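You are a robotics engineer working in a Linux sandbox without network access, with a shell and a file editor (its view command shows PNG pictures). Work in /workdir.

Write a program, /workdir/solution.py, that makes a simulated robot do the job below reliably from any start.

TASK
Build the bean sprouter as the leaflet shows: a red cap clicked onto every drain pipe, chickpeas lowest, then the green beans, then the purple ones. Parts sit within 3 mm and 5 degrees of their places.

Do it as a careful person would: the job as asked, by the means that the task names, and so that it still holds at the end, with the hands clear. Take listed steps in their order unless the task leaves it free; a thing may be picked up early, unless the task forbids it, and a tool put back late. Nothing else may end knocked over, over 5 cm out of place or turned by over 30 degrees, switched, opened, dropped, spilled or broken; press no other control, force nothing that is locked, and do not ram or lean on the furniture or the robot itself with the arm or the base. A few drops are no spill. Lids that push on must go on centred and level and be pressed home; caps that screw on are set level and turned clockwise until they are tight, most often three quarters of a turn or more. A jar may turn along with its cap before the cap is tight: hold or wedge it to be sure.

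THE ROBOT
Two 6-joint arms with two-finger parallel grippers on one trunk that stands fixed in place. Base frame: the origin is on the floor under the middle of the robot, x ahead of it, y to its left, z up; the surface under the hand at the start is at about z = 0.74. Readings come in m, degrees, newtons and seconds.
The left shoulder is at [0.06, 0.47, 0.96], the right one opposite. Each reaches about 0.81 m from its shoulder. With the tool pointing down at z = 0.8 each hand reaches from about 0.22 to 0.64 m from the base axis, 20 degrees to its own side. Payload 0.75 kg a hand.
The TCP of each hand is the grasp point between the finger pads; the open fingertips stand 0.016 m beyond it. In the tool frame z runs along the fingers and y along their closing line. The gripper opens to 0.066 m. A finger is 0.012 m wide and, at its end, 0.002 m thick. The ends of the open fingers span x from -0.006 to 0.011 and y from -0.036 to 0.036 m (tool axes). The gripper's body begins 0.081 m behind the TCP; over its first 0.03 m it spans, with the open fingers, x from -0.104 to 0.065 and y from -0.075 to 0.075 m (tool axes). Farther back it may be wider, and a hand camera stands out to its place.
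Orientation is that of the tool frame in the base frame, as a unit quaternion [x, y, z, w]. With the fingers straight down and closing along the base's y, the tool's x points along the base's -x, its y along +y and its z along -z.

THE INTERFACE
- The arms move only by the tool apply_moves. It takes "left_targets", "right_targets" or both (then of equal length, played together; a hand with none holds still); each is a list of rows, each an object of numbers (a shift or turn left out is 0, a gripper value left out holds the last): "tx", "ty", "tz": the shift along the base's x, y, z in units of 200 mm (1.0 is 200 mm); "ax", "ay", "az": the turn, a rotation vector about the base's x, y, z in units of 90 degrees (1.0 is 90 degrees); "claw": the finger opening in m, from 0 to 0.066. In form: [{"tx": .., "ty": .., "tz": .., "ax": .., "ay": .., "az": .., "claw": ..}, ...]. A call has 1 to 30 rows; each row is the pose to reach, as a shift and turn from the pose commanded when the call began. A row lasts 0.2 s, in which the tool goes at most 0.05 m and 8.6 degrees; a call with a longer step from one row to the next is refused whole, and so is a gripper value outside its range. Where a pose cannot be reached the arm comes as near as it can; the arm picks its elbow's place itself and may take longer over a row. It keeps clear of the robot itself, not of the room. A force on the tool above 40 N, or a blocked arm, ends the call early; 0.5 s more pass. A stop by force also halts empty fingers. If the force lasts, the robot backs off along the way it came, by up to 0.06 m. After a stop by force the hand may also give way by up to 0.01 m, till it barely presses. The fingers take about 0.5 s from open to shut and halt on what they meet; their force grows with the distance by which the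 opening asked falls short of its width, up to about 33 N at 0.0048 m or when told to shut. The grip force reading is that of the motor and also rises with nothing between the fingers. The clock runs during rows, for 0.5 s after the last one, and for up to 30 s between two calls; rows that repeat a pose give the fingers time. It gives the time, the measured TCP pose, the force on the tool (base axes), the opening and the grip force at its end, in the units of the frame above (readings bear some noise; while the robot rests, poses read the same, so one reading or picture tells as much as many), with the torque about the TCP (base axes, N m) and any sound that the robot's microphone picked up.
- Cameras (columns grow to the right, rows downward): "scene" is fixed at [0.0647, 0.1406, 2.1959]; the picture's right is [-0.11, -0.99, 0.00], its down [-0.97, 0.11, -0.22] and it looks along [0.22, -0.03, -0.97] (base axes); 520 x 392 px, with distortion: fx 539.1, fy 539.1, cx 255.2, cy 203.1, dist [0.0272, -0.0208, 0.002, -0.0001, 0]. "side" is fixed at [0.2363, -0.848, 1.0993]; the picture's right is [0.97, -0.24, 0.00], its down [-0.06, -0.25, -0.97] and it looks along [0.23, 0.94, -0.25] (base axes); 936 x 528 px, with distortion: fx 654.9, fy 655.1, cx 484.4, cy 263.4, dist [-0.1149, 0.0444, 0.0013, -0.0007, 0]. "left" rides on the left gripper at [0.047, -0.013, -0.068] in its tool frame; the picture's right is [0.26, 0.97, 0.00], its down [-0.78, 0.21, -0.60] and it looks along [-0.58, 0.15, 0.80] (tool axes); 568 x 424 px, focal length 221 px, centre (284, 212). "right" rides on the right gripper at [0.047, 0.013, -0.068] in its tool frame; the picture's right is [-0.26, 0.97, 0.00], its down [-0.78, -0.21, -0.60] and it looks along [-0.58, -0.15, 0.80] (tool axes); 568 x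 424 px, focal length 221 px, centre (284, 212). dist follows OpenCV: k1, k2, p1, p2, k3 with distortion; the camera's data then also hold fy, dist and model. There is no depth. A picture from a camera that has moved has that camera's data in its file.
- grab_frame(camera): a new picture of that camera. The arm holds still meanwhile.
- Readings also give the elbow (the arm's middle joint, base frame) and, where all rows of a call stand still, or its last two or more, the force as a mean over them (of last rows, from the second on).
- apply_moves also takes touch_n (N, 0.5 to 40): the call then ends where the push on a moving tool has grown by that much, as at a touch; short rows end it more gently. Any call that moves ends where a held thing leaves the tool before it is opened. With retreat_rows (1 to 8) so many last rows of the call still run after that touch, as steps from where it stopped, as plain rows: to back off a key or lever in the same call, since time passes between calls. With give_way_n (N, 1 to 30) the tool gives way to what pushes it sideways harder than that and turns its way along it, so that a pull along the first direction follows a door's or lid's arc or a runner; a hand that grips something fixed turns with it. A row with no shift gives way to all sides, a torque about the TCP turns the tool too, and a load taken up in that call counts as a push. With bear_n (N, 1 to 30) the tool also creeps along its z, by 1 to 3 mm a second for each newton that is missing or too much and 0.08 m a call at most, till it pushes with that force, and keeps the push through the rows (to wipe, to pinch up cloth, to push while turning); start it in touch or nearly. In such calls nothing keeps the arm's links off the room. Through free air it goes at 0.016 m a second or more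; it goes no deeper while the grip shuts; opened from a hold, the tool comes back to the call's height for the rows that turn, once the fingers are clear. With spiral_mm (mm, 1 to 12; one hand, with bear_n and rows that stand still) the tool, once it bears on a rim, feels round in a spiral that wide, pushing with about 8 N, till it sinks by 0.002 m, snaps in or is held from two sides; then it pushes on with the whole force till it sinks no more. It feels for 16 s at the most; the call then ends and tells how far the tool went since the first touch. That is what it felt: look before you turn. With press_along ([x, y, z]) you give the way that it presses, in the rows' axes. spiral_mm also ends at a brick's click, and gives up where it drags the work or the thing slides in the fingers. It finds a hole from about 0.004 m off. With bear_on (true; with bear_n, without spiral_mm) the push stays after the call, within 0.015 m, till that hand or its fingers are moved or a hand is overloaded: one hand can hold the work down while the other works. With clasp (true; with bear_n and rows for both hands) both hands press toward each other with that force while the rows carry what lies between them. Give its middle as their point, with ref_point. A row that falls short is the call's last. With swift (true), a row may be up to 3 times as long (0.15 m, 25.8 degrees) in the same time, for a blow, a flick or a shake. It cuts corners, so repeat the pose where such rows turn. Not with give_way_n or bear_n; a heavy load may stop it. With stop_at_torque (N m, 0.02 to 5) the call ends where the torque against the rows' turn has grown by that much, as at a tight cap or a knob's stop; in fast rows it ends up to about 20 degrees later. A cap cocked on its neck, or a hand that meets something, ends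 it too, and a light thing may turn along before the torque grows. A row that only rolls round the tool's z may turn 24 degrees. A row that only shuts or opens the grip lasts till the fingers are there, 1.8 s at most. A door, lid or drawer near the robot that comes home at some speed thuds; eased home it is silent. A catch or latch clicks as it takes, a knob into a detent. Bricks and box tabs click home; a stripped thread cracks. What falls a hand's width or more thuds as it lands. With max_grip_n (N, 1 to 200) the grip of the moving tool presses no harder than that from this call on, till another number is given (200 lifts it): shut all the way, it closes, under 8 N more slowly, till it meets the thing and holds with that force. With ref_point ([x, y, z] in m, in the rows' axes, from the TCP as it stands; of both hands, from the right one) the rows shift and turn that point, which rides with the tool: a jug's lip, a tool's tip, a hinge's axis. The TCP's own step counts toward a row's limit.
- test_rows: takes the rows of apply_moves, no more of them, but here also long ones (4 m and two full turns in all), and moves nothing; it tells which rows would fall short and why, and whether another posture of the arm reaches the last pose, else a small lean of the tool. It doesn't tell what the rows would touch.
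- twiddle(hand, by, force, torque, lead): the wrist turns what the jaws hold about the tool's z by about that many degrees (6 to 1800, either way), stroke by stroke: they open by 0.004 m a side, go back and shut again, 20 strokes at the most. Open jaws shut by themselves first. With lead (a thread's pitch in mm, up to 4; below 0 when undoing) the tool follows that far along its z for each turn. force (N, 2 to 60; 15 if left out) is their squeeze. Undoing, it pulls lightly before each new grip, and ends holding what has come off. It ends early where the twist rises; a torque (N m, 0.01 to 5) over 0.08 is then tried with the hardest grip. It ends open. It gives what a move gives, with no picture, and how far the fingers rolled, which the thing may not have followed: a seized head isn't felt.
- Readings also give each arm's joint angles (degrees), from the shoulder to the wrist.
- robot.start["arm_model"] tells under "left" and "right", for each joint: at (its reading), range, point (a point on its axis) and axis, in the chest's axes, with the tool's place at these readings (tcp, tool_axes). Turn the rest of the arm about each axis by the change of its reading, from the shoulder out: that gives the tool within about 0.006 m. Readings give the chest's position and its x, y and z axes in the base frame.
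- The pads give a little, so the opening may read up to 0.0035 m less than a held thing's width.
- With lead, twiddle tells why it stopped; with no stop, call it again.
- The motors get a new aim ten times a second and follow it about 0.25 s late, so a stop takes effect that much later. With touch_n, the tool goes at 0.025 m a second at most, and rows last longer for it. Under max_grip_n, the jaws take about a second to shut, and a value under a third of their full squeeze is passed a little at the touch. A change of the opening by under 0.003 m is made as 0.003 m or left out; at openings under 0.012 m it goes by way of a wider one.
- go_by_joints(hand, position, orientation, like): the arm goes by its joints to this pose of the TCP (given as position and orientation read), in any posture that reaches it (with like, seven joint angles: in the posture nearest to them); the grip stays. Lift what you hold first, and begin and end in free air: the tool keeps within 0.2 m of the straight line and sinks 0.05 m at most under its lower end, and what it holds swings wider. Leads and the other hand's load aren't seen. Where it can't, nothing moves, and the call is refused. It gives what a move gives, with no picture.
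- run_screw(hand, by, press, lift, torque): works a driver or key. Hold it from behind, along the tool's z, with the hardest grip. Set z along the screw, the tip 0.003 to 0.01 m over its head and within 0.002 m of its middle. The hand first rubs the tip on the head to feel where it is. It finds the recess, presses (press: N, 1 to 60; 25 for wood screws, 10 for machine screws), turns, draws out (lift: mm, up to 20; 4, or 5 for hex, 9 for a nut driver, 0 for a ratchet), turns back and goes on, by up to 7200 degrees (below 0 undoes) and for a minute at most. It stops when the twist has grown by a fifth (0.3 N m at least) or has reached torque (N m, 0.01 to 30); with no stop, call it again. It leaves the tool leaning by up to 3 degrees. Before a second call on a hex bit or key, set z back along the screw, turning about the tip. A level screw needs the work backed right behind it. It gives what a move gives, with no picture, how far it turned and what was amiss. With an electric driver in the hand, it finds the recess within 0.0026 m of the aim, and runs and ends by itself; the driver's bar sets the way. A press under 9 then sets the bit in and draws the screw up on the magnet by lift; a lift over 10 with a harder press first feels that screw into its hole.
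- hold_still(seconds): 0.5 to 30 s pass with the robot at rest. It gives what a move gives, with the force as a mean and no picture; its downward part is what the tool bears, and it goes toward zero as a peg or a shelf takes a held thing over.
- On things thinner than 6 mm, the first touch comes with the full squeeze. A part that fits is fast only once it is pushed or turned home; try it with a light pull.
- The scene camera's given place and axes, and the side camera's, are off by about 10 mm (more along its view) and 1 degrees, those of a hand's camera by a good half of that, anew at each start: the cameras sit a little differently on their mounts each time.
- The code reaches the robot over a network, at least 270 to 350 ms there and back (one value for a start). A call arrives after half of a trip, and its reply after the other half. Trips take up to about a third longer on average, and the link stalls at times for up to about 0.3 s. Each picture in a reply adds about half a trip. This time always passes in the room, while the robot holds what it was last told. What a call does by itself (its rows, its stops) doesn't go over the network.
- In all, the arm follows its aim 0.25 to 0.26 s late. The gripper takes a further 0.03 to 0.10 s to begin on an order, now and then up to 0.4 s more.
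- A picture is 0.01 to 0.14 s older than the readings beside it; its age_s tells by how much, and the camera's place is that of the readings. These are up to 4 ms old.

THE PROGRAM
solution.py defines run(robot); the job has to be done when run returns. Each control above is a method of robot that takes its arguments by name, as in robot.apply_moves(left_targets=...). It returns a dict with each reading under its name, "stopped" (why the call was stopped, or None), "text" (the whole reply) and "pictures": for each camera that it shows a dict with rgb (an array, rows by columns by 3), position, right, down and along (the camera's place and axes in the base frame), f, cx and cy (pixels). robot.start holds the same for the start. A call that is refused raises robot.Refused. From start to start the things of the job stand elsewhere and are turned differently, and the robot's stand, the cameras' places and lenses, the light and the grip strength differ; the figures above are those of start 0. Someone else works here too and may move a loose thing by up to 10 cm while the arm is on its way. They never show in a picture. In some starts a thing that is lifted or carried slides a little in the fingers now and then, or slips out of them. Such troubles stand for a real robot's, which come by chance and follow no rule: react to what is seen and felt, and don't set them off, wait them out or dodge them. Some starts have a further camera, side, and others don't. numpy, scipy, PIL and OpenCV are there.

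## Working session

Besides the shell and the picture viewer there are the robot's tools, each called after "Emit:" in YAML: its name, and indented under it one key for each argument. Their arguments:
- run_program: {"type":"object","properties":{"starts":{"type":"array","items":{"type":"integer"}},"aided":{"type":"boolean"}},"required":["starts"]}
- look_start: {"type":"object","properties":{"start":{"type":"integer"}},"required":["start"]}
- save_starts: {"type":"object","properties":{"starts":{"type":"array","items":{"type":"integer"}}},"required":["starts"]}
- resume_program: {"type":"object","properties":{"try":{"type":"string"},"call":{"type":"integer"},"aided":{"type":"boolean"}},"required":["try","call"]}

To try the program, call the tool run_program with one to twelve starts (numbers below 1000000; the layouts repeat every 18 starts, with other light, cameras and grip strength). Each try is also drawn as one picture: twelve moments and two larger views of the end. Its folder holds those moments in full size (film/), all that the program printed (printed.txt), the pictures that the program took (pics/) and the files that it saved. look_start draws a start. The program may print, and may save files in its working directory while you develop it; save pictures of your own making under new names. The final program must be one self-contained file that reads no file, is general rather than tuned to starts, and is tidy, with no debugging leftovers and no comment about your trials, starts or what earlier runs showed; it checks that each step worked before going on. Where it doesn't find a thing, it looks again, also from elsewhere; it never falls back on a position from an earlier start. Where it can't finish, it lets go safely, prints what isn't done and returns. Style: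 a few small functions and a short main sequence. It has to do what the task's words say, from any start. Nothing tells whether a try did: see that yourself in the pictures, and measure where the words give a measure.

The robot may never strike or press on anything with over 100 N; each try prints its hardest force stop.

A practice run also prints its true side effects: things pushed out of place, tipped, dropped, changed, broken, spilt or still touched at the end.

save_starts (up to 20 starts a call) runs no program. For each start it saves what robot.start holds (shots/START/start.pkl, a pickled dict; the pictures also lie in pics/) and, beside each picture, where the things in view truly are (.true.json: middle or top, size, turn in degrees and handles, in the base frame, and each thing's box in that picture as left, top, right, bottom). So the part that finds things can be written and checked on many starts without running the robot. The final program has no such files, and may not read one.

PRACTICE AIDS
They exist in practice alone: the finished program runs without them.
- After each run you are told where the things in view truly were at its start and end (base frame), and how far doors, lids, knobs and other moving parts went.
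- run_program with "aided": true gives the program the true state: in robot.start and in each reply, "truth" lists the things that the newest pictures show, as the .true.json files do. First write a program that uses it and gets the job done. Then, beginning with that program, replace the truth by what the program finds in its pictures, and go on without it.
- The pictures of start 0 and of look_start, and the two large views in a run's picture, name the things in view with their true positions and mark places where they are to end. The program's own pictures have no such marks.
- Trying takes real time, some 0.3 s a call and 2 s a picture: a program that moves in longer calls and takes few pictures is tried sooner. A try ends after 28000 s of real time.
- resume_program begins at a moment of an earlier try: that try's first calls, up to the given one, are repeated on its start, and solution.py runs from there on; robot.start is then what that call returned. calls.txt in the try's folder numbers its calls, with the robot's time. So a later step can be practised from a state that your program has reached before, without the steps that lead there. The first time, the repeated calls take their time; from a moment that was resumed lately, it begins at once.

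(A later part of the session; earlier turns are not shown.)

View /workdir/v/sc0.png

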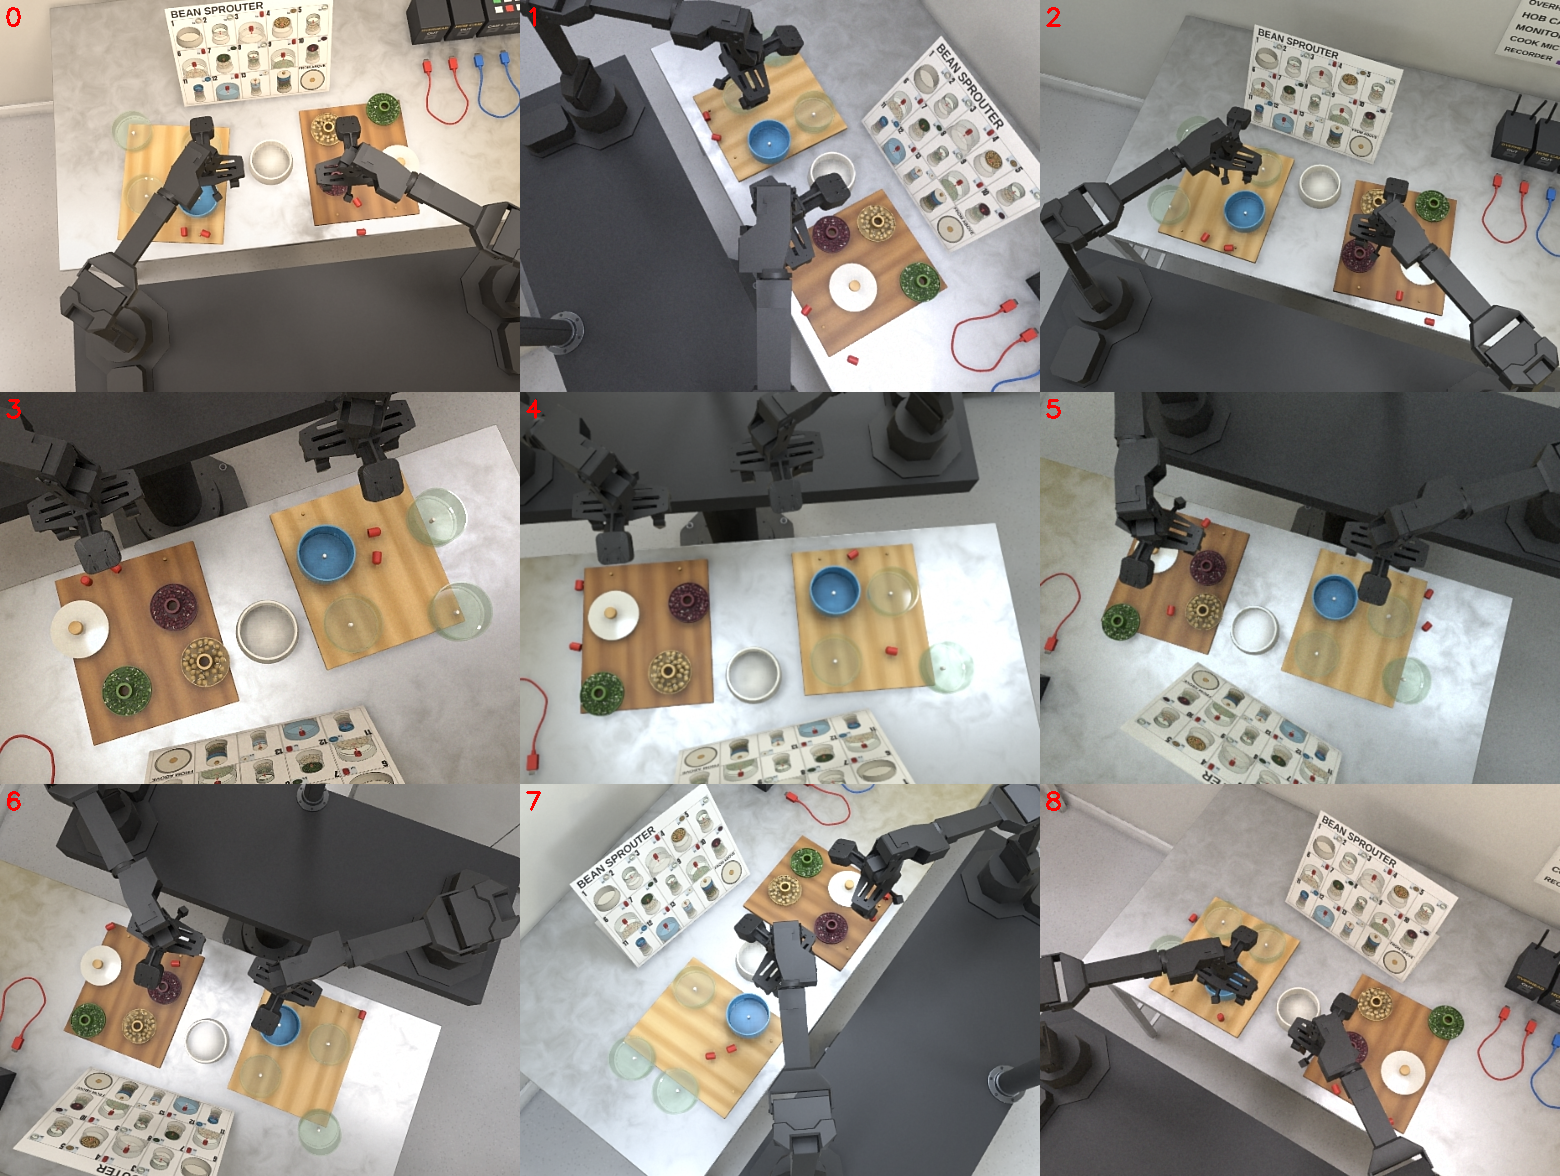

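View /workdir/v/sc1.png

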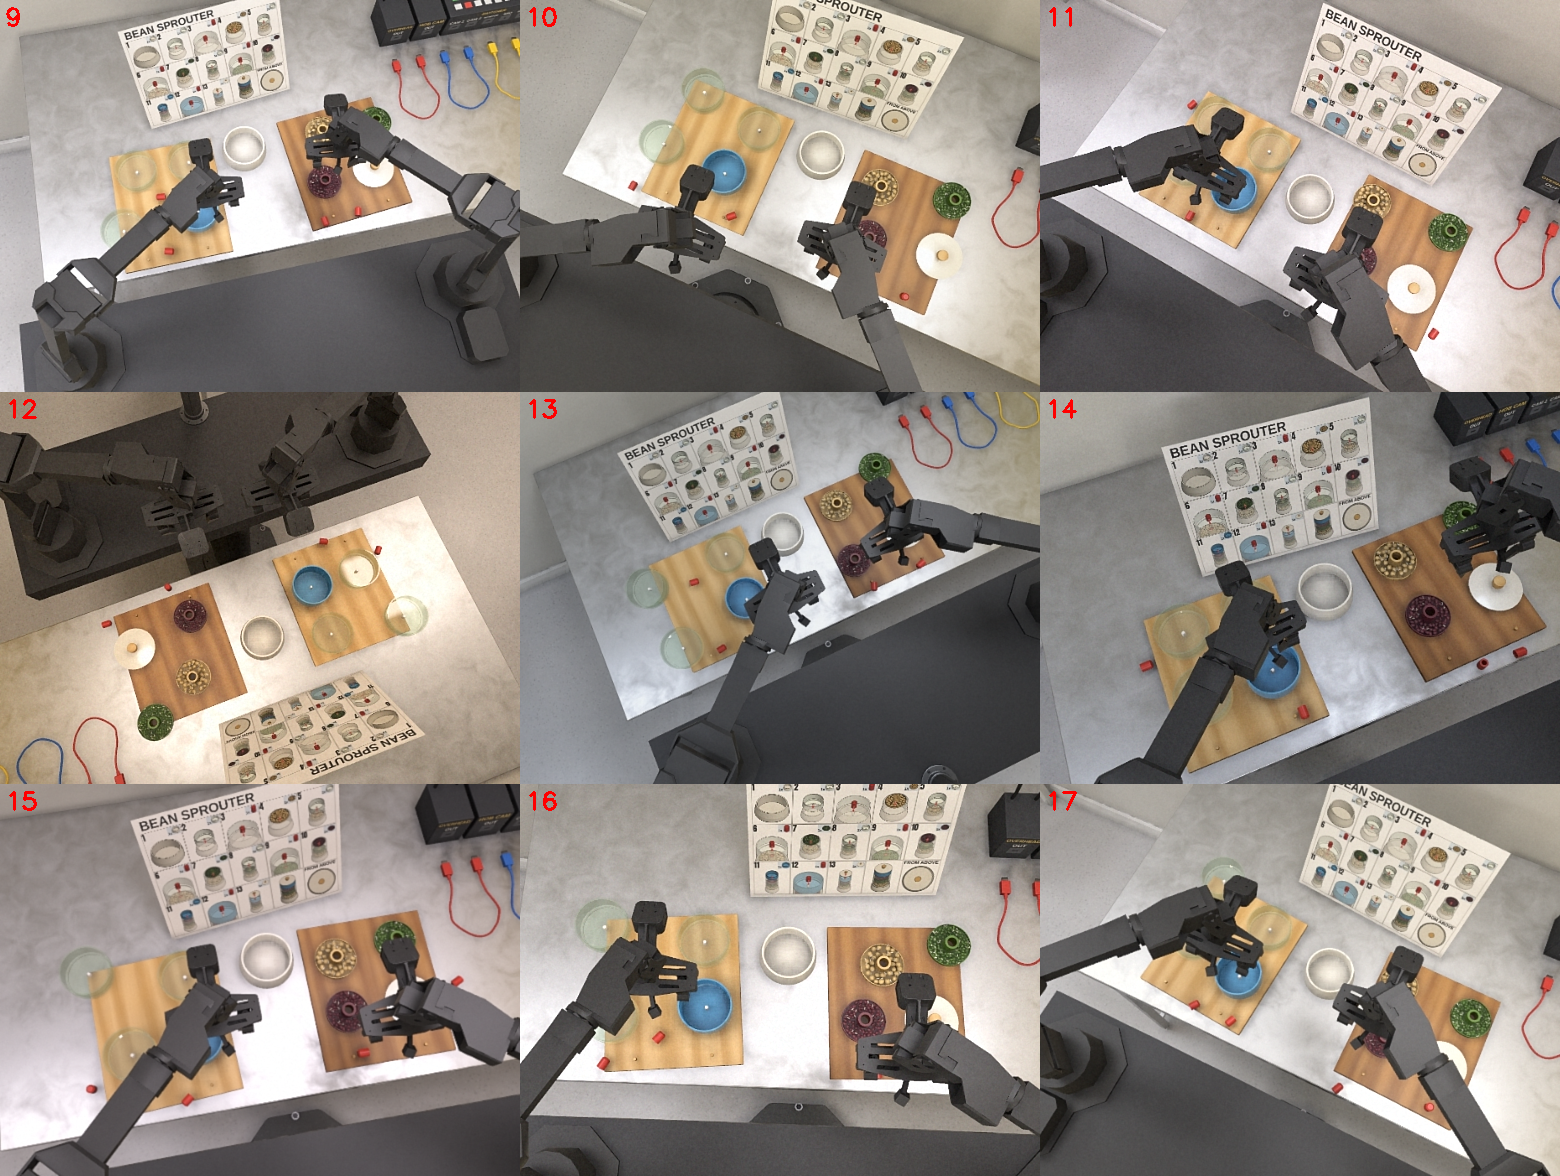

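View /workdir/v/leaf.png

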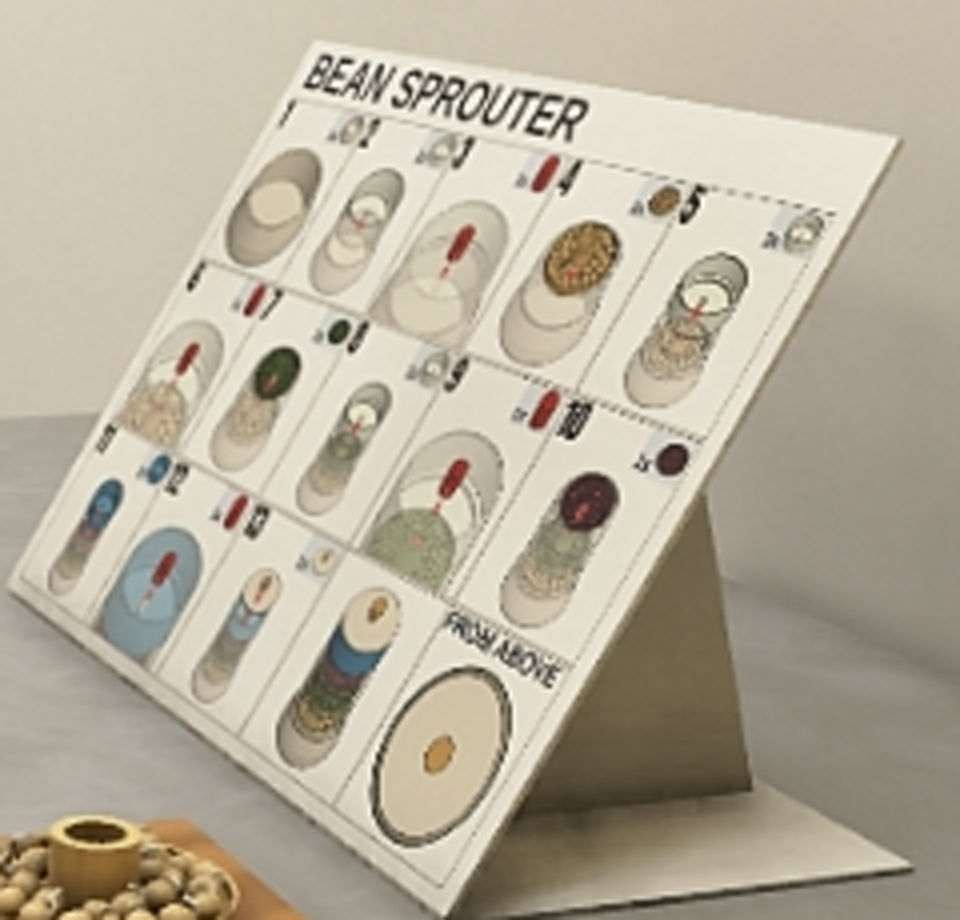

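```bash
cd /workdir && python3 -c "
import json,glob
for i in range(18):
    seen={}
    for f in glob.glob(f'shots/{i}/pics/*.true.json'):
        for t in json.load(open(f))['things']:
            seen[(t['name'],tuple(t['centre']))]=t
    print('---',i)
    line=''
    for k in sorted(seen):
        t=seen[k]
        if t['name']=='siphon cap': line+=' cap%s y%d t%d z%s;'%(t['centre'],t['yaw'],t['tilt'],t['foot_top_z'][0])
    print(line)
    line=''
    for k in sorted(seen):
        t=seen[k]
        if t['name']!='siphon cap': line+=' %s%s%s;'%(t['name'].replace('sprouter ','')[:6],t['centre'],('t%d'%t['tilt'] if t['tilt'] else ''))
    print(line)
    print(set((t['name'][-5:],tuple(t['size'])) for t in seen.values()) if i<3 else '')
"
```

```text
--- 0
 cap[0.258, -0.159, 0.749] y179 t89 z0.736; cap[0.299, 0.262, 0.761] y-117 t90 z0.752; cap[0.311, 0.32, 0.761] y-179 t90 z0.752; cap[0.337, -0.159, 0.761] y-139 t90 z0.752;
 adzuki[0.412, -0.108, 0.766]; chickp[0.557, -0.108, 0.766]; dark b[0.457, -0.18, 0.75]; light [0.455, 0.335, 0.75]; mung b[0.599, -0.272, 0.766]; base[0.481, 0.062, 0.762]; lid[0.431, -0.287, 0.77]; tier[0.422, 0.414, 0.774]; tier[0.543, 0.249, 0.774]; tier[0.608, 0.437, 0.774]; water [0.399, 0.271, 0.774];
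{('board', (0.29, 0.335, 0.02)), (' tank', (0.112, 0.112, 0.044)), ('sieve', (0.095, 0.095, 0.028)), ('r lid', (0.114, 0.114, 0.036)), (' base', (0.124, 0.124, 0.045)), ('n cap', (0.018, 0.018, 0.024)), (' tier', (0.112, 0.112, 0.044))}
--- 1
 cap[0.283, -0.206, 0.761] y-163 t90 z0.752; cap[0.293, 0.303, 0.761] y35 t90 z0.752; cap[0.297, 0.374, 0.761] y6 t90 z0.752; cap[0.325, -0.352, 0.749] y-140 t90 z0.739;
 adzuki[0.43, -0.073, 0.766]; chickp[0.545, -0.103, 0.766]; dark b[0.446, -0.176, 0.75]; light [0.457, 0.31, 0.75]; mung b[0.56, -0.277, 0.766]; base[0.511, 0.06, 0.762]; lid[0.41, -0.211, 0.77]; tier[0.412, 0.382, 0.774]; tier[0.557, 0.238, 0.774]; tier[0.567, 0.473, 0.771]t11; water [0.409, 0.217, 0.774];
{('board', (0.29, 0.335, 0.02)), (' tank', (0.112, 0.112, 0.044)), ('sieve', (0.095, 0.095, 0.028)), ('r lid', (0.114, 0.114, 0.036)), (' base', (0.124, 0.124, 0.045)), ('n cap', (0.018, 0.018, 0.024)), (' tier', (0.112, 0.112, 0.044))}
--- 2
 cap[0.264, -0.314, 0.749] y-178 t89 z0.736; cap[0.301, 0.249, 0.761] y39 t90 z0.752; cap[0.303, -0.224, 0.761] y-180 t90 z0.752; cap[0.31, 0.321, 0.761] y102 t90 z0.752;
 adzuki[0.382, -0.097, 0.766]; chickp[0.542, -0.11, 0.766]; dark b[0.446, -0.188, 0.75]; light [0.456, 0.307, 0.75]; mung b[0.582, -0.258, 0.766]; base[0.55, 0.061, 0.762]; leafle[0.782, 0.132, 0.873]; lid[0.406, -0.263, 0.77]; tier[0.367, 0.446, 0.774]; tier[0.554, 0.232, 0.774]; tier[0.601, 0.455, 0.773]t13; water [0.409, 0.237, 0.774];
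{('board', (0.29, 0.335, 0.02)), (' tank', (0.112, 0.112, 0.044)), ('sieve', (0.095, 0.095, 0.028)), ('aflet', (0.42, 0.193, 0.265)), ('r lid', (0.114, 0.114, 0.036)), (' base', (0.124, 0.124, 0.045)), ('n cap', (0.018, 0.018, 0.024)), (' tier', (0.112, 0.112, 0.044))}
--- 3
 cap[0.336, -0.13, 0.761] y21 t90 z0.752; cap[0.344, -0.192, 0.764] y-92 t0 z0.752; cap[0.44, 0.384, 0.761] y11 t90 z0.752; cap[0.491, 0.37, 0.761] y51 t90 z0.752;
 adzuki[0.451, -0.044, 0.766]; chickp[0.574, -0.018, 0.766]; dark b[0.493, -0.118, 0.75]; light [0.499, 0.344, 0.75]; mung b[0.576, -0.179, 0.766]; base[0.557, 0.115, 0.762]; lid[0.432, -0.231, 0.77]; tier[0.455, 0.505, 0.771]t11; tier[0.599, 0.273, 0.774]; tier[0.644, 0.475, 0.774]; water [0.454, 0.272, 0.774];

--- 4
 cap[0.31, 0.309, 0.761] y28 t89 z0.748; cap[0.332, -0.336, 0.749] y-6 t90 z0.74; cap[0.476, -0.34, 0.749] y-105 t90 z0.74; cap[0.543, 0.366, 0.761] y-12 t89 z0.748;
 adzuki[0.395, -0.081, 0.766]; chickp[0.551, -0.127, 0.766]; dark b[0.457, -0.18, 0.75]; light [0.457, 0.31, 0.75]; mung b[0.586, -0.276, 0.766]; base[0.571, 0.056, 0.762]; lid[0.412, -0.252, 0.77]; tier[0.412, 0.382, 0.774]; tier[0.557, 0.238, 0.774]; tier[0.589, 0.477, 0.77]t10; water [0.401, 0.252, 0.774];

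--- 5
 cap[0.298, -0.354, 0.761] y-177 t90 z0.752; cap[0.306, 0.257, 0.749] y74 t89 z0.736; cap[0.391, 0.272, 0.749] y61 t89 z0.736; cap[0.547, -0.36, 0.761] y-12 t90 z0.752;
 adzuki[0.412, -0.308, 0.766]; chickp[0.523, -0.278, 0.766]; dark b[0.457, -0.38, 0.75]; light [0.441, 0.099, 0.75]; mung b[0.611, -0.471, 0.766]; base[0.529, -0.141, 0.762]; lid[0.412, -0.452, 0.77]; tier[0.397, 0.171, 0.774]; tier[0.536, 0.249, 0.773]t13; tier[0.54, 0.025, 0.774]; water [0.395, 0.027, 0.774];

--- 6
 cap[0.302, 0.344, 0.761] y143 t90 z0.752; cap[0.31, 0.184, 0.761] y-19 t90 z0.752; cap[0.322, -0.41, 0.761] y-20 t90 z0.752; cap[0.355, -0.196, 0.761] y-41 t90 z0.752;
 adzuki[0.428, -0.2, 0.766]; chickp[0.552, -0.223, 0.766]; dark b[0.473, -0.272, 0.75]; light [0.457, 0.21, 0.75]; mung b[0.588, -0.362, 0.766]; base[0.524, -0.034, 0.762]; lid[0.434, -0.39, 0.77]; tier[0.412, 0.282, 0.774]; tier[0.557, 0.138, 0.774]; tier[0.637, 0.335, 0.772]t12; water [0.412, 0.138, 0.774];

--- 7
 cap[0.295, -0.22, 0.761] y98 t90 z0.752; cap[0.3, -0.302, 0.761] y-47 t90 z0.752; cap[0.382, 0.308, 0.761] y49 t90 z0.752; cap[0.413, 0.354, 0.761] y85 t90 z0.752;
 adzuki[0.369, -0.125, 0.766]; chickp[0.541, -0.145, 0.766]; dark b[0.444, -0.184, 0.75]; light [0.457, 0.31, 0.75]; mung b[0.543, -0.256, 0.766]; base[0.474, 0.069, 0.762]; lid[0.398, -0.256, 0.77]; tier[0.424, 0.472, 0.771]t11; tier[0.557, 0.238, 0.774]; tier[0.565, 0.474, 0.771]t11; water [0.396, 0.215, 0.774];

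--- 8
 cap[0.342, -0.277, 0.761] y118 t90 z0.752; cap[0.349, -0.128, 0.761] y-124 t90 z0.752; cap[0.362, 0.23, 0.764] y-90 t0 z0.752; cap[0.581, 0.471, 0.749] y-2 t90 z0.74;
 adzuki[0.462, -0.108, 0.766]; chickp[0.607, -0.108, 0.766]; dark b[0.507, -0.18, 0.75]; light [0.507, 0.31, 0.75]; mung b[0.658, -0.295, 0.766]; base[0.485, 0.063, 0.762]; lid[0.476, -0.255, 0.77]; tier[0.439, 0.446, 0.774]; tier[0.607, 0.238, 0.774]; tier[0.607, 0.382, 0.774]; water [0.456, 0.278, 0.774];

--- 9
 cap[0.291, -0.196, 0.761] y-137 t90 z0.752; cap[0.296, 0.23, 0.761] y-105 t90 z0.752; cap[0.3, -0.29, 0.761] y-38 t90 z0.752; cap[0.45, 0.229, 0.761] y83 t90 z0.752;
 adzuki[0.403, -0.221, 0.766]; chickp[0.548, -0.25, 0.766]; dark b[0.453, -0.289, 0.75]; light [0.431, 0.209, 0.75]; mung b[0.549, -0.406, 0.766]; base[0.544, -0.023, 0.762]; lid[0.415, -0.365, 0.77]; tier[0.372, 0.339, 0.774]; tier[0.531, 0.137, 0.774]; tier[0.531, 0.281, 0.774]; water [0.386, 0.137, 0.774];

--- 10
 cap[0.32, -0.292, 0.752] y170 t180 z0.74; cap[0.344, 0.33, 0.749] y86 t89 z0.736; cap[0.362, -0.41, 0.764] y-90 t0 z0.752; cap[0.372, 0.062, 0.761] y129 t90 z0.752;
 adzuki[0.459, -0.277, 0.766]; chickp[0.593, -0.256, 0.766]; dark b[0.507, -0.33, 0.75]; light [0.507, 0.16, 0.75]; mung b[0.635, -0.437, 0.766]; base[0.612, -0.085, 0.762]; lid[0.49, -0.455, 0.77]; tier[0.474, 0.3, 0.774]; tier[0.607, 0.088, 0.774]; tier[0.644, 0.263, 0.774]; water [0.466, 0.122, 0.774];

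--- 11
 cap[0.304, 0.305, 0.761] y-177 t90 z0.752; cap[0.312, -0.1, 0.764] y-90 t0 z0.752; cap[0.345, -0.343, 0.749] y169 t90 z0.74; cap[0.568, 0.471, 0.749] y165 t90 z0.74;
 adzuki[0.412, -0.108, 0.766]; chickp[0.558, -0.075, 0.766]; dark b[0.457, -0.18, 0.75]; light [0.457, 0.31, 0.75]; mung b[0.581, -0.273, 0.766]; base[0.489, 0.065, 0.762]; lid[0.412, -0.252, 0.77]; tier[0.412, 0.382, 0.774]; tier[0.547, 0.217, 0.774]; tier[0.557, 0.382, 0.774]; water [0.412, 0.238, 0.774];

--- 12
 cap[0.263, -0.251, 0.752] y175 t0 z0.74; cap[0.294, 0.228, 0.761] y64 t90 z0.752; cap[0.303, -0.447, 0.749] y-4 t89 z0.736; cap[0.374, 0.371, 0.749] y-41 t90 z0.74;
 adzuki[0.368, -0.216, 0.766]; chickp[0.533, -0.26, 0.766]; dark b[0.457, -0.28, 0.75]; light [0.457, 0.21, 0.75]; mung b[0.609, -0.392, 0.766]; base[0.497, -0.045, 0.762]; lid[0.402, -0.39, 0.77]; tier[0.412, 0.282, 0.774]; tier[0.557, 0.138, 0.774]; tier[0.582, 0.349, 0.774]; water [0.412, 0.138, 0.774];

--- 13
 cap[0.295, -0.102, 0.761] y153 t90 z0.752; cap[0.297, -0.25, 0.761] y81 t90 z0.752; cap[0.316, 0.356, 0.761] y-38 t90 z0.752; cap[0.521, 0.352, 0.761] y-97 t90 z0.752;
 adzuki[0.387, -0.086, 0.766]; chickp[0.557, -0.113, 0.766]; dark b[0.457, -0.185, 0.75]; light [0.457, 0.31, 0.75]; mung b[0.615, -0.269, 0.766]; base[0.544, 0.066, 0.762]; lid[0.412, -0.257, 0.77]; tier[0.361, 0.451, 0.774]; tier[0.556, 0.477, 0.77]t10; tier[0.557, 0.238, 0.774]; water [0.412, 0.238, 0.774];

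--- 14
 cap[0.262, -0.351, 0.749] y179 t89 z0.736; cap[0.267, -0.264, 0.752] y156 t180 z0.74; cap[0.311, 0.112, 0.761] y180 t90 z0.752; cap[0.524, 0.374, 0.749] y-87 t90 z0.74;
 adzuki[0.403, -0.211, 0.766]; chickp[0.548, -0.205, 0.766]; dark b[0.451, -0.281, 0.75]; light [0.457, 0.21, 0.75]; mung b[0.587, -0.401, 0.766]; base[0.536, -0.029, 0.762]; leafle[0.757, -0.012, 0.873]; lid[0.408, -0.376, 0.77]; tier[0.412, 0.282, 0.774]; tier[0.557, 0.138, 0.774]; tier[0.557, 0.282, 0.774]; water [0.412, 0.138, 0.774];

--- 15
 cap[0.282, 0.267, 0.761] y127 t90 z0.752; cap[0.316, -0.121, 0.761] y77 t90 z0.752; cap[0.341, 0.467, 0.752] y94 t0 z0.74; cap[0.439, -0.368, 0.749] y-156 t89 z0.736;
 adzuki[0.412, -0.108, 0.766]; chickp[0.537, -0.108, 0.766]; dark b[0.457, -0.18, 0.75]; light [0.445, 0.301, 0.75]; mung b[0.557, -0.252, 0.766]; base[0.559, 0.048, 0.762]; leafle[0.773, 0.058, 0.873]; lid[0.412, -0.252, 0.77]; tier[0.395, 0.37, 0.774]; tier[0.549, 0.236, 0.774]; tier[0.594, 0.447, 0.774]; water [0.404, 0.227, 0.774];

--- 16
 cap[0.285, 0.44, 0.761] y66 t86 z0.748; cap[0.287, -0.276, 0.761] y-27 t90 z0.752; cap[0.287, -0.127, 0.761] y-2 t90 z0.752; cap[0.343, 0.331, 0.761] y52 t89 z0.748;
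 adzuki[0.395, -0.099, 0.766]; chickp[0.519, -0.139, 0.766]; dark b[0.442, -0.17, 0.75]; light [0.448, 0.311, 0.75]; mung b[0.571, -0.287, 0.766]; base[0.533, 0.066, 0.762]; lid[0.399, -0.243, 0.77]; tier[0.382, 0.431, 0.774]; tier[0.554, 0.248, 0.774]; tier[0.578, 0.467, 0.774]; water [0.409, 0.235, 0.774];

--- 17
 cap[0.262, -0.061, 0.749] y-116 t90 z0.739; cap[0.292, 0.33, 0.761] y-35 t90 z0.752; cap[0.293, 0.233, 0.761] y157 t90 z0.752; cap[0.311, -0.261, 0.764] y-92 t0 z0.752;
 adzuki[0.415, -0.112, 0.766]; chickp[0.55, -0.095, 0.766]; dark b[0.458, -0.185, 0.75]; light [0.452, 0.334, 0.75]; mung b[0.548, -0.28, 0.766]; base[0.506, 0.071, 0.762]; lid[0.411, -0.256, 0.77]; tier[0.442, 0.416, 0.774]; tier[0.546, 0.254, 0.774]; tier[0.619, 0.425, 0.774]; water [0.401, 0.265, 0.774];
```

```bash
cd /workdir && cat > base.py <<'EOF'
import numpy as np, pickle
from scipy.spatial.transform import Rotation as Rot
DOWN = np.diag([-1.0, 1.0, -1.0])
def rot(axis, deg):
    return Rot.from_rotvec(np.radians(deg)*np.asarray(axis, float)).as_matrix()
class Arm:
    def __init__(s, robot, side):
        s.robot, s.side = robot, side
        s.read(robot.start); s.cp, s.cR = s.p.copy(), s.R.copy(); s.claw=0.066
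    def read(s, r):
        s.r = r
        s.p = np.array(r[s.side+'_position']); s.R = Rot.from_quat(r[s.side+'_orientation']).as_matrix()
    def go(s, p=None, R=None, claw=None, step=0.04, hold=1, **kw):
        p = s.cp if p is None else np.array(p, float); R = s.cR if R is None else R
        d = p - s.cp; w = Rot.from_matrix(R @ s.cR.T).as_rotvec(degrees=True)
        n = int(max(1, np.ceil(np.linalg.norm(d)/step), np.ceil(np.linalg.norm(w)/8)))
        if claw is not None: s.claw = claw
        rows = []
        for f in list(np.arange(1, n+1)/n) + [1]*hold:
            rows.append(dict(zip(['tx','ty','tz','ax','ay','az','claw'], map(float,[*(d*f/0.2), *(w*f/90), s.claw]))))
        r = s.robot.apply_moves(**{s.side+'_targets': rows}, **kw)
        s.cp, s.cR = p, R
        s.read(r)
        return r
EOF
cat > exp1.py <<'EOF'
def run(robot):
    L, R = Arm(robot,'left'), Arm(robot,'right')
    print(robot.start.keys())
    r = L.go([0.33,0.29,0.88], DOWN)
    print(r['text']); print(r.keys(), list(r['pictures']))
    r = robot.grab_frame(camera='left'); print(r['text']); print(r.keys(), list(r['pictures']))
    r = L.go([0.31,0.29,0.81], DOWN); print(L.p)
    robot.grab_frame(camera='left')
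    r = L.go([0.42,0.414,0.86], DOWN); print(L.p)
    robot.grab_frame(camera='left')
    r = L.go([0.42,0.414,0.82], DOWN); print(L.p)
    robot.grab_frame(camera='left')
    r = L.go([0.40,0.271,0.83], DOWN); print(L.p)
    robot.grab_frame(camera='left')
    r = L.go([0.48,0.062,0.83], DOWN, claw=0.0); print(L.p)
    robot.grab_frame(camera='left')
    r = L.go([0.40,0.3,0.95], DOWN)
    r = R.go([0.41,-0.108,0.83], DOWN); print(R.p)
    robot.grab_frame(camera='right')
    r = R.go([0.33,-0.159,0.81], DOWN); print(R.p)
    robot.grab_frame(camera='right')
    r = R.go([0.43,-0.287,0.83], DOWN); print(R.p)
    robot.grab_frame(camera='right')
    r = R.go([0.62,0.0,0.92], DOWN); print(R.p)
    robot.grab_frame(camera='right')
    robot.grab_frame(camera='side')
    robot.grab_frame(camera='scene')
EOF
cat base.py exp1.py > solution.py
```

```text
(no output)
```

Emit:
run_program:
  starts: [0]
  aided: true

```text
start 0: the program ran to its end; ended at 26 s after 23 calls; force stops 0; side effects: none; picture: runs/002_start0/film.png
truly, at the start (base frame, m): sprouter base middle [0.481, 0.062, 0.762], turned -106.0 degrees; sprouter tier middle [0.608, 0.437, 0.774], turned -146.0 degrees; chickpea sieve middle [0.557, -0.108, 0.766], turned -90.0 degrees; sprouter tier middle [0.543, 0.249, 0.774], turned -99.0 degrees; mung bean sieve middle [0.599, -0.272, 0.766], turned -14.0 degrees; sprouter tier middle [0.422, 0.414, 0.774], turned -99.0 degrees; adzuki bean sieve middle [0.412, -0.108, 0.766], turned -90.0 degrees; water tank middle [0.399, 0.271, 0.774], turned -99.0 degrees; sprouter lid middle [0.431, -0.287, 0.77], turned -4.0 degrees; siphon cap middle [0.311, 0.32, 0.761], turned -179.0 degrees; siphon cap middle [0.299, 0.262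, 0.761], turned -117.0 degrees; siphon cap middle [0.337, -0.159, 0.761], turned -139.0 degrees; siphon cap middle [0.258, -0.159, 0.749], turned 179.0 degrees; dark bamboo board middle [0.457, -0.18, 0.75], turned -90.0 degrees; light bamboo board middle [0.455, 0.335, 0.75], turned -99.0 degrees
truly, at the end (base frame, m): sprouter base middle [0.481, 0.062, 0.762], turned -106.0 degrees; sprouter tier middle [0.608, 0.437, 0.774], turned -146.0 degrees; chickpea sieve middle [0.557, -0.108, 0.766], turned -90.0 degrees; sprouter tier middle [0.543, 0.249, 0.774], turned -99.0 degrees; mung bean sieve middle [0.599, -0.272, 0.766], turned -14.0 degrees; sprouter tier middle [0.422, 0.414, 0.774], turned -99.0 degrees; adzuki bean sieve middle [0.412, -0.108, 0.766], turned -90.0 degrees; water tank middle [0.399, 0.271, 0.774], turned -99.0 degrees; sprouter lid middle [0.431, -0.287, 0.77], turned -4.0 degrees; siphon cap middle [0.311, 0.32, 0.761], turned -179.0 degrees; siphon cap middle [0.299, 0.262, 0.761], turned -117.0 degrees; siphon cap middle [0.337, -0.159, 0.761], turned -139.0 degrees; siphon cap middle [0.258, -0.159, 0.749], turned 179.0 degrees; dark bamboo board middle [0.457, -0.18, 0.75], turned -90.0 degrees; light bamboo board middle [0.455, 0.335, 0.75], turned -99.0 degrees; sprouter leaflet middle [0.774, 0.079, 0.873], turned -90.0 degrees
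dict_keys(['stopped', 'text', 't', 'left_position', 'left_orientation', 'left_force', 'left_moment', 'left_gripper_width', 'left_gripper_force', 'left_joint angles', 'left_elbow', 'right_position', 'right_orientation', 'right_force', 'right_moment', 'right_gripper_width', 'right_gripper_force', 'right_joint angles', 'right_elbow', 'chest position', 'chest axes', 'truth', 'pictures', 'arm_model'])
t: 1.9
left_position: [0.3282, 0.2909, 0.8813]
left_orientation: [0.001, 1.0, 0.002, -0.003]
left_force: [2.1, -1.4, -0.1]
left_moment: [0.09, 0.06, -0.01]
left_gripper_width: 0.0661
left_gripper_force: 0.0
left_joint angles: [33.8, 3.9, 0.0, 121.6, 0.0, 54.9, 33.6]
left_elbow: [0.1257, 0.4261, 1.2551]
right_position: [0.3414, -0.0921, 1.0185]
right_orientation: [-0.001, 1.0, -0.007, -0.004]
right_force: [-0.3, -2.1, -1.8]
right_moment: [0.07, -0.05, 0.0]
right_gripper_width: 0.0661
right_gripper_force: 0.2
right_joint angles: [53.3, 23.5, 0.0, 65.1, 0.0, 92.3, 53.2]
right_elbow: [0.1639, -0.33, 1.211]
left joints allow a turn about the tool's z of: [200.0, -140.0]
chest position: [0.0001, -0.0002, 0.9602]
chest axes: [[1.0, 0.0, 0.0], [0.0, 1.0, 0.0], [0.0, 0.0, 1.0]]
dict_keys(['stopped', 'text', 't', 'left_position', 'left_orientation', 'left_force', 'left_moment', 'left_gripper_width', 'left_gripper_force', 'left_joint angles', 'left_elbow', 'right_position', 'right_orientation', 'right_force', 'right_moment', 'right_gripper_width', 'right_gripper_force', 'right_joint angles', 'right_elbow', "left joints allow a turn about the tool's z of", 'chest position', 'chest axes', 'truth', 'pictures']) []
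taken
dict_keys(['stopped', 'text', 'taken', 'truth', 'pictures']) ['left']
[0.3117 0.2905 0.8181]
[0.4178 0.4127 0.8637]
[0.4206 0.4131 0.8256]
[0.4008 0.2742 0.8303]
[0.4802 0.0641 0.8284]
[ 0.4106 -0.1084  0.8393]
[ 0.3278 -0.165   0.8039]
[ 0.4213 -0.2894  0.8237]
[ 0.5372 -0.1215  0.8695]
```

```bash
cd /workdir && ls -R runs/002_start0 | head -80; cat runs/002_start0/calls.txt | cut -c1-250
```

```text
runs/002_start0:
calls.txt
film
film.png
pics
printed.txt
solution.py

runs/002_start0/film:
00_0s.png
01_6s.png
02_6s.png
03_13s.png
04_13s.png
05_18s.png
06_18s.png
07_25s.png
08_25s.png
09_26s.png
10_26s.png
11_26s.png

runs/002_start0/pics:
000_left.json
000_left.png
000_right.json
000_right.png
000_scene.json
000_scene.png
000_side.json
000_side.png
002_left.json
002_left.png
004_left.json
004_left.png
007_left.json
007_left.png
009_left.json
009_left.png
011_left.json
011_left.png
014_left.json
014_left.png
017_right.json
017_right.png
020_right.json
020_right.png
022_right.json
022_right.png
025_right.json
025_right.png
026_side.json
026_side.png
027_scene.json
027_scene.png
1 1.9 s apply_moves
2 2.2 s grab_frame
3 3.7 s apply_moves
4 4.0 s grab_frame
5 6.1 s apply_moves
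6 6.4 s grab_frame
7 7.9 s apply_moves
8 8.2 s grab_frame
9 10.1 s apply_moves
10 10.4 s grab_frame
11 12.7 s apply_moves
12 13.0 s grab_frame
13 15.5 s apply_moves
14 17.7 s apply_moves
15 18.0 s grab_frame
16 19.7 s apply_moves
17 20.0 s grab_frame
18 22.1 s apply_moves
19 22.4 s grab_frame
20 24.8 s apply_moves
21 25.1 s grab_frame
22 25.5 s grab_frame
23 25.9 s grab_frame
```

View /workdir/runs/002_start0/film.png

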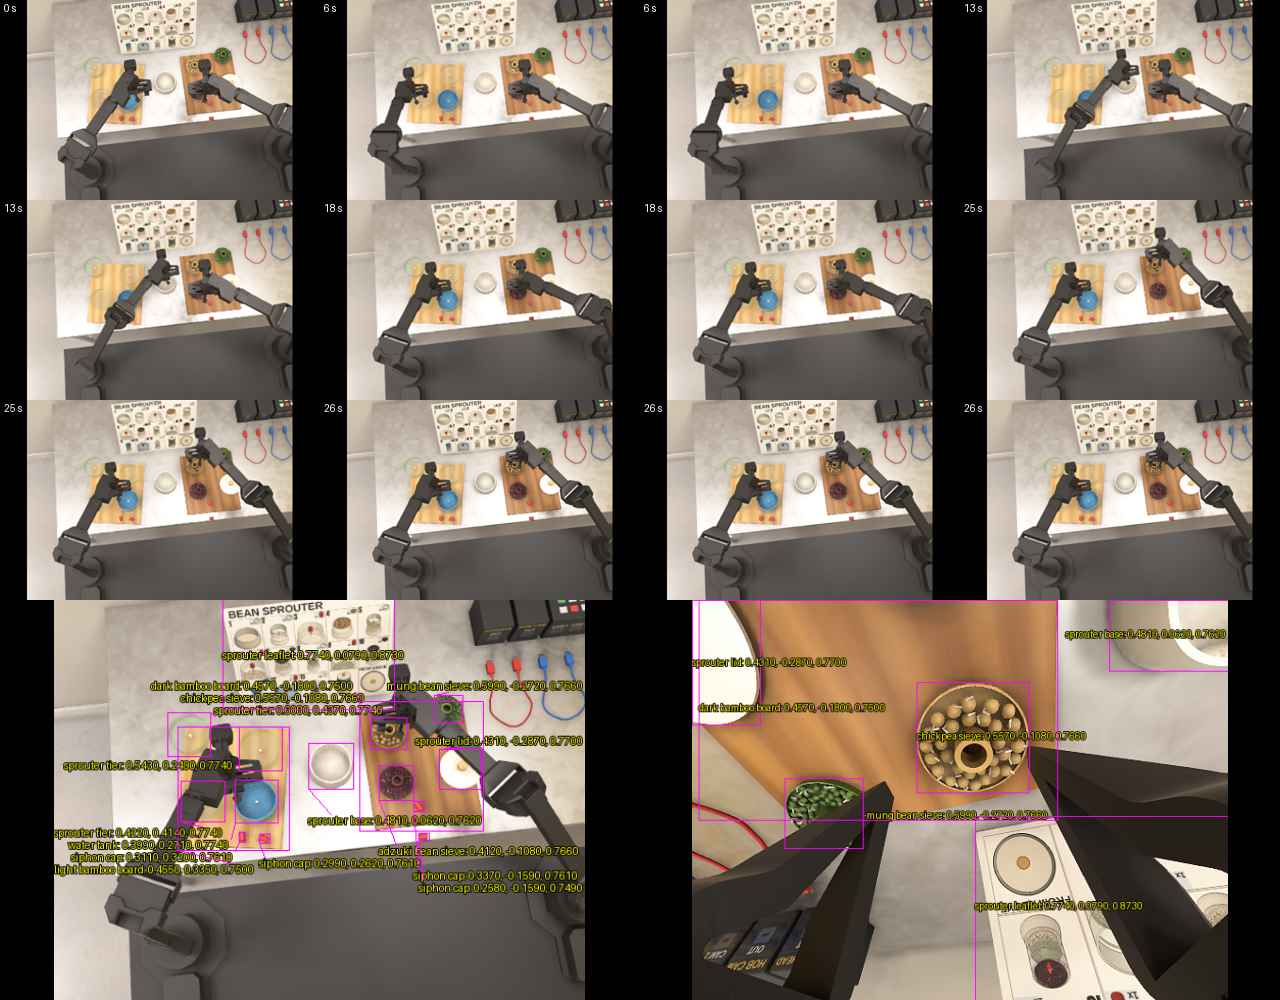

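```bash
cd /workdir && cat > mont.py <<'EOF'
import sys,cv2,numpy as np,glob,os
def mont(files,out,cols=3,scale=1.0,crop=None):
    ims=[]
    for f in files:
        im=cv2.imread(f) if isinstance(f,str) else f
        if crop: im=im[crop[1]:crop[3],crop[0]:crop[2]]
        if scale!=1: im=cv2.resize(im,None,fx=scale,fy=scale,interpolation=cv2.INTER_CUBIC if scale>1 else cv2.INTER_AREA)
        im=im.copy()
        if isinstance(f,str): cv2.putText(im,os.path.basename(f)[:-4],(3,14),0,0.5,(0,0,255),1)
        ims.append(im)
    h=max(i.shape[0] for i in ims); w=max(i.shape[1] for i in ims)
    rows=(len(ims)+cols-1)//cols
    M=np.zeros((rows*h,cols*w,3),np.uint8)
    for k,i in enumerate(ims): M[k//cols*h:k//cols*h+i.shape[0],k%cols*w:k%cols*w+i.shape[1]]=i
    cv2.imwrite(out,M)
if __name__=='__main__':
    import argparse
    a=argparse.ArgumentParser(); a.add_argument('files',nargs='+'); a.add_argument('-o',default='v/m.png'); a.add_argument('-c',type=int,default=3); a.add_argument('-s',type=float,default=1); a.add_argument('--crop',type=int,nargs=4)
    a=a.parse_args(); mont(a.files,a.o,a.c,a.s,a.crop)
EOF
P=runs/002_start0/pics; python3 mont.py $P/004_left.png $P/007_left.png $P/009_left.png $P/011_left.png $P/014_left.png $P/017_right.png $P/020_right.png $P/022_right.png $P/002_left.png
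```

```text
(no output)
```

View /workdir/v/m.png

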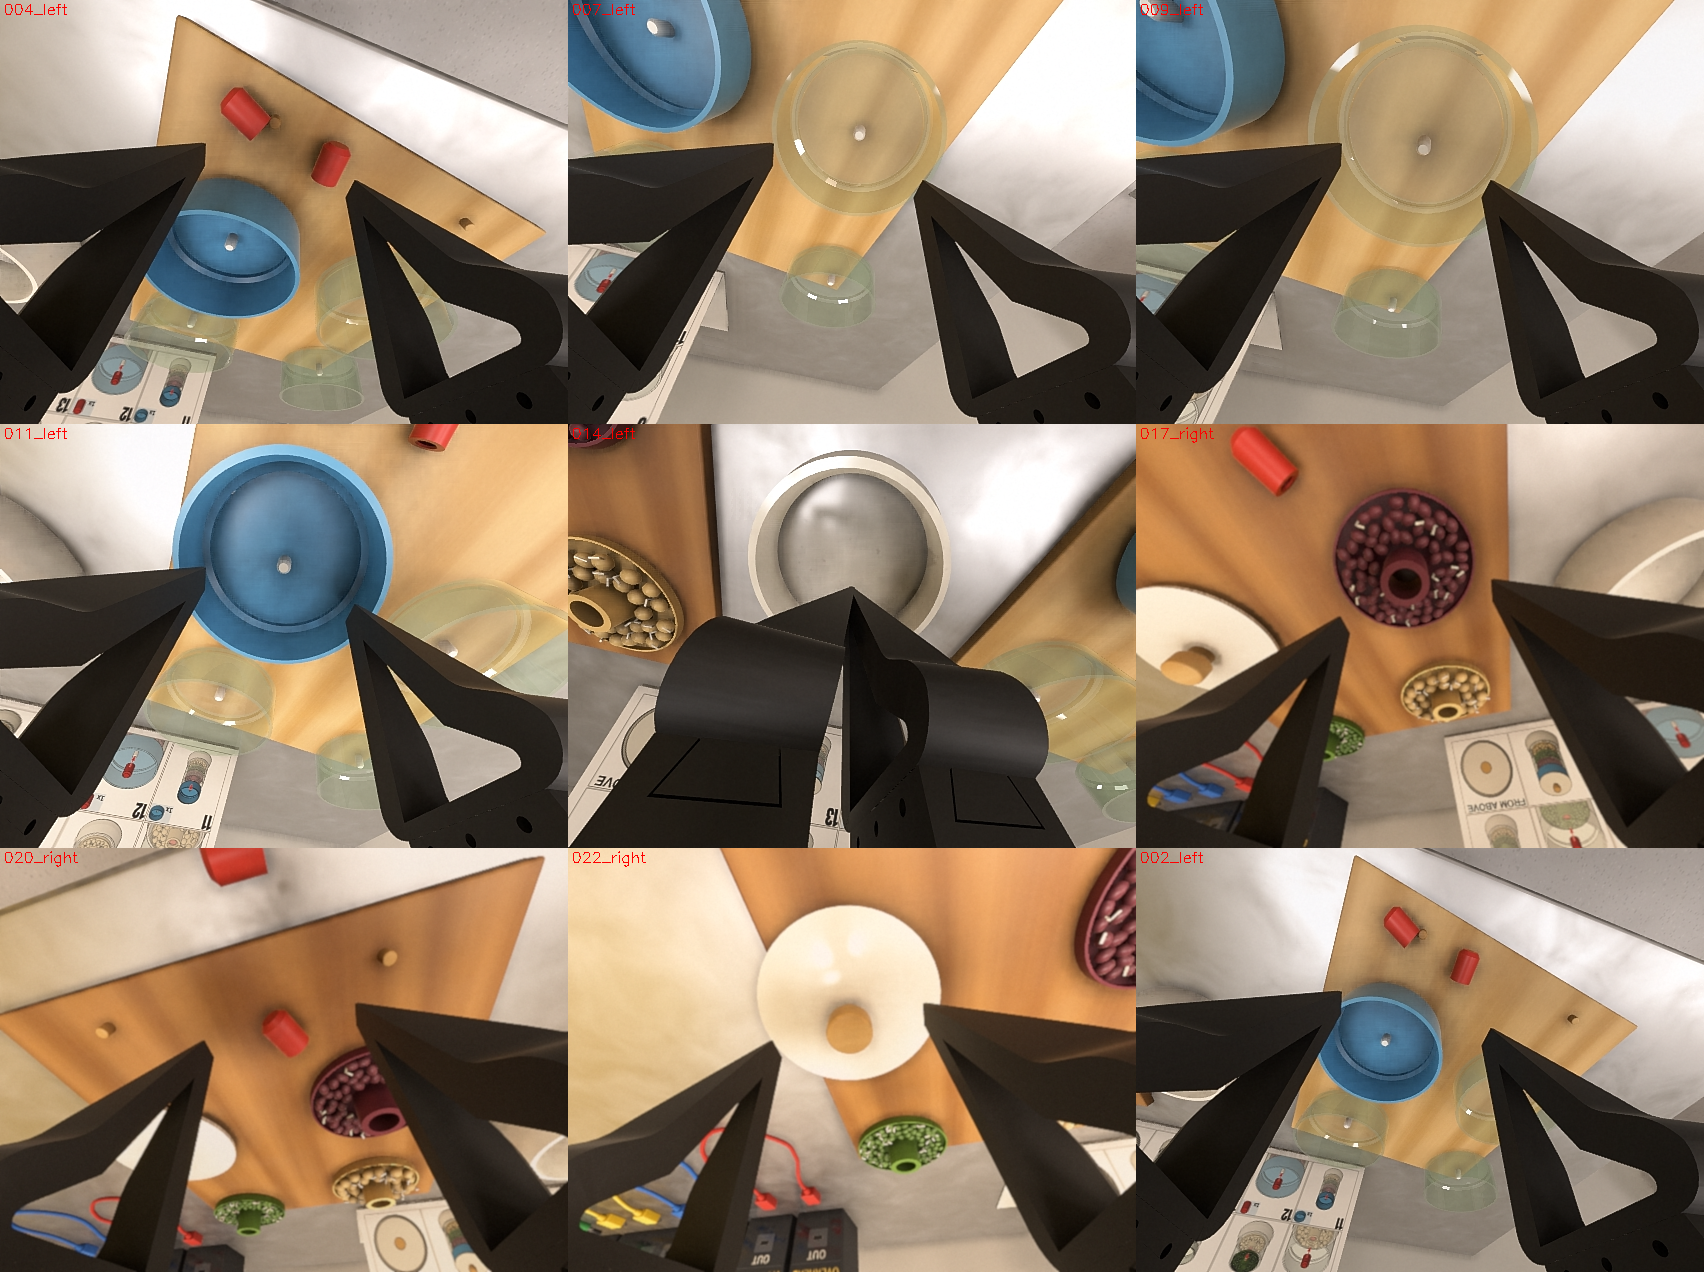

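```bash
cd /workdir && python3 -c "
import cv2,numpy as np
from mont import mont
P='runs/002_start0/pics/'
def c(f,x0,y0,x1,y1,s): return cv2.resize(cv2.imread(f)[y0:y1,x0:x1],None,fx=s,fy=s,interpolation=cv2.INTER_CUBIC)
mont([c(P+'004_left.png',200,70,370,200,4),c(P+'004_left.png',140,170,310,320,4),c(P+'026_side.png',380,220,550,350,4),c(P+'026_side.png',430,330,600,470,4)],'v/m.png',2)
"
```

```text
(no output)
```

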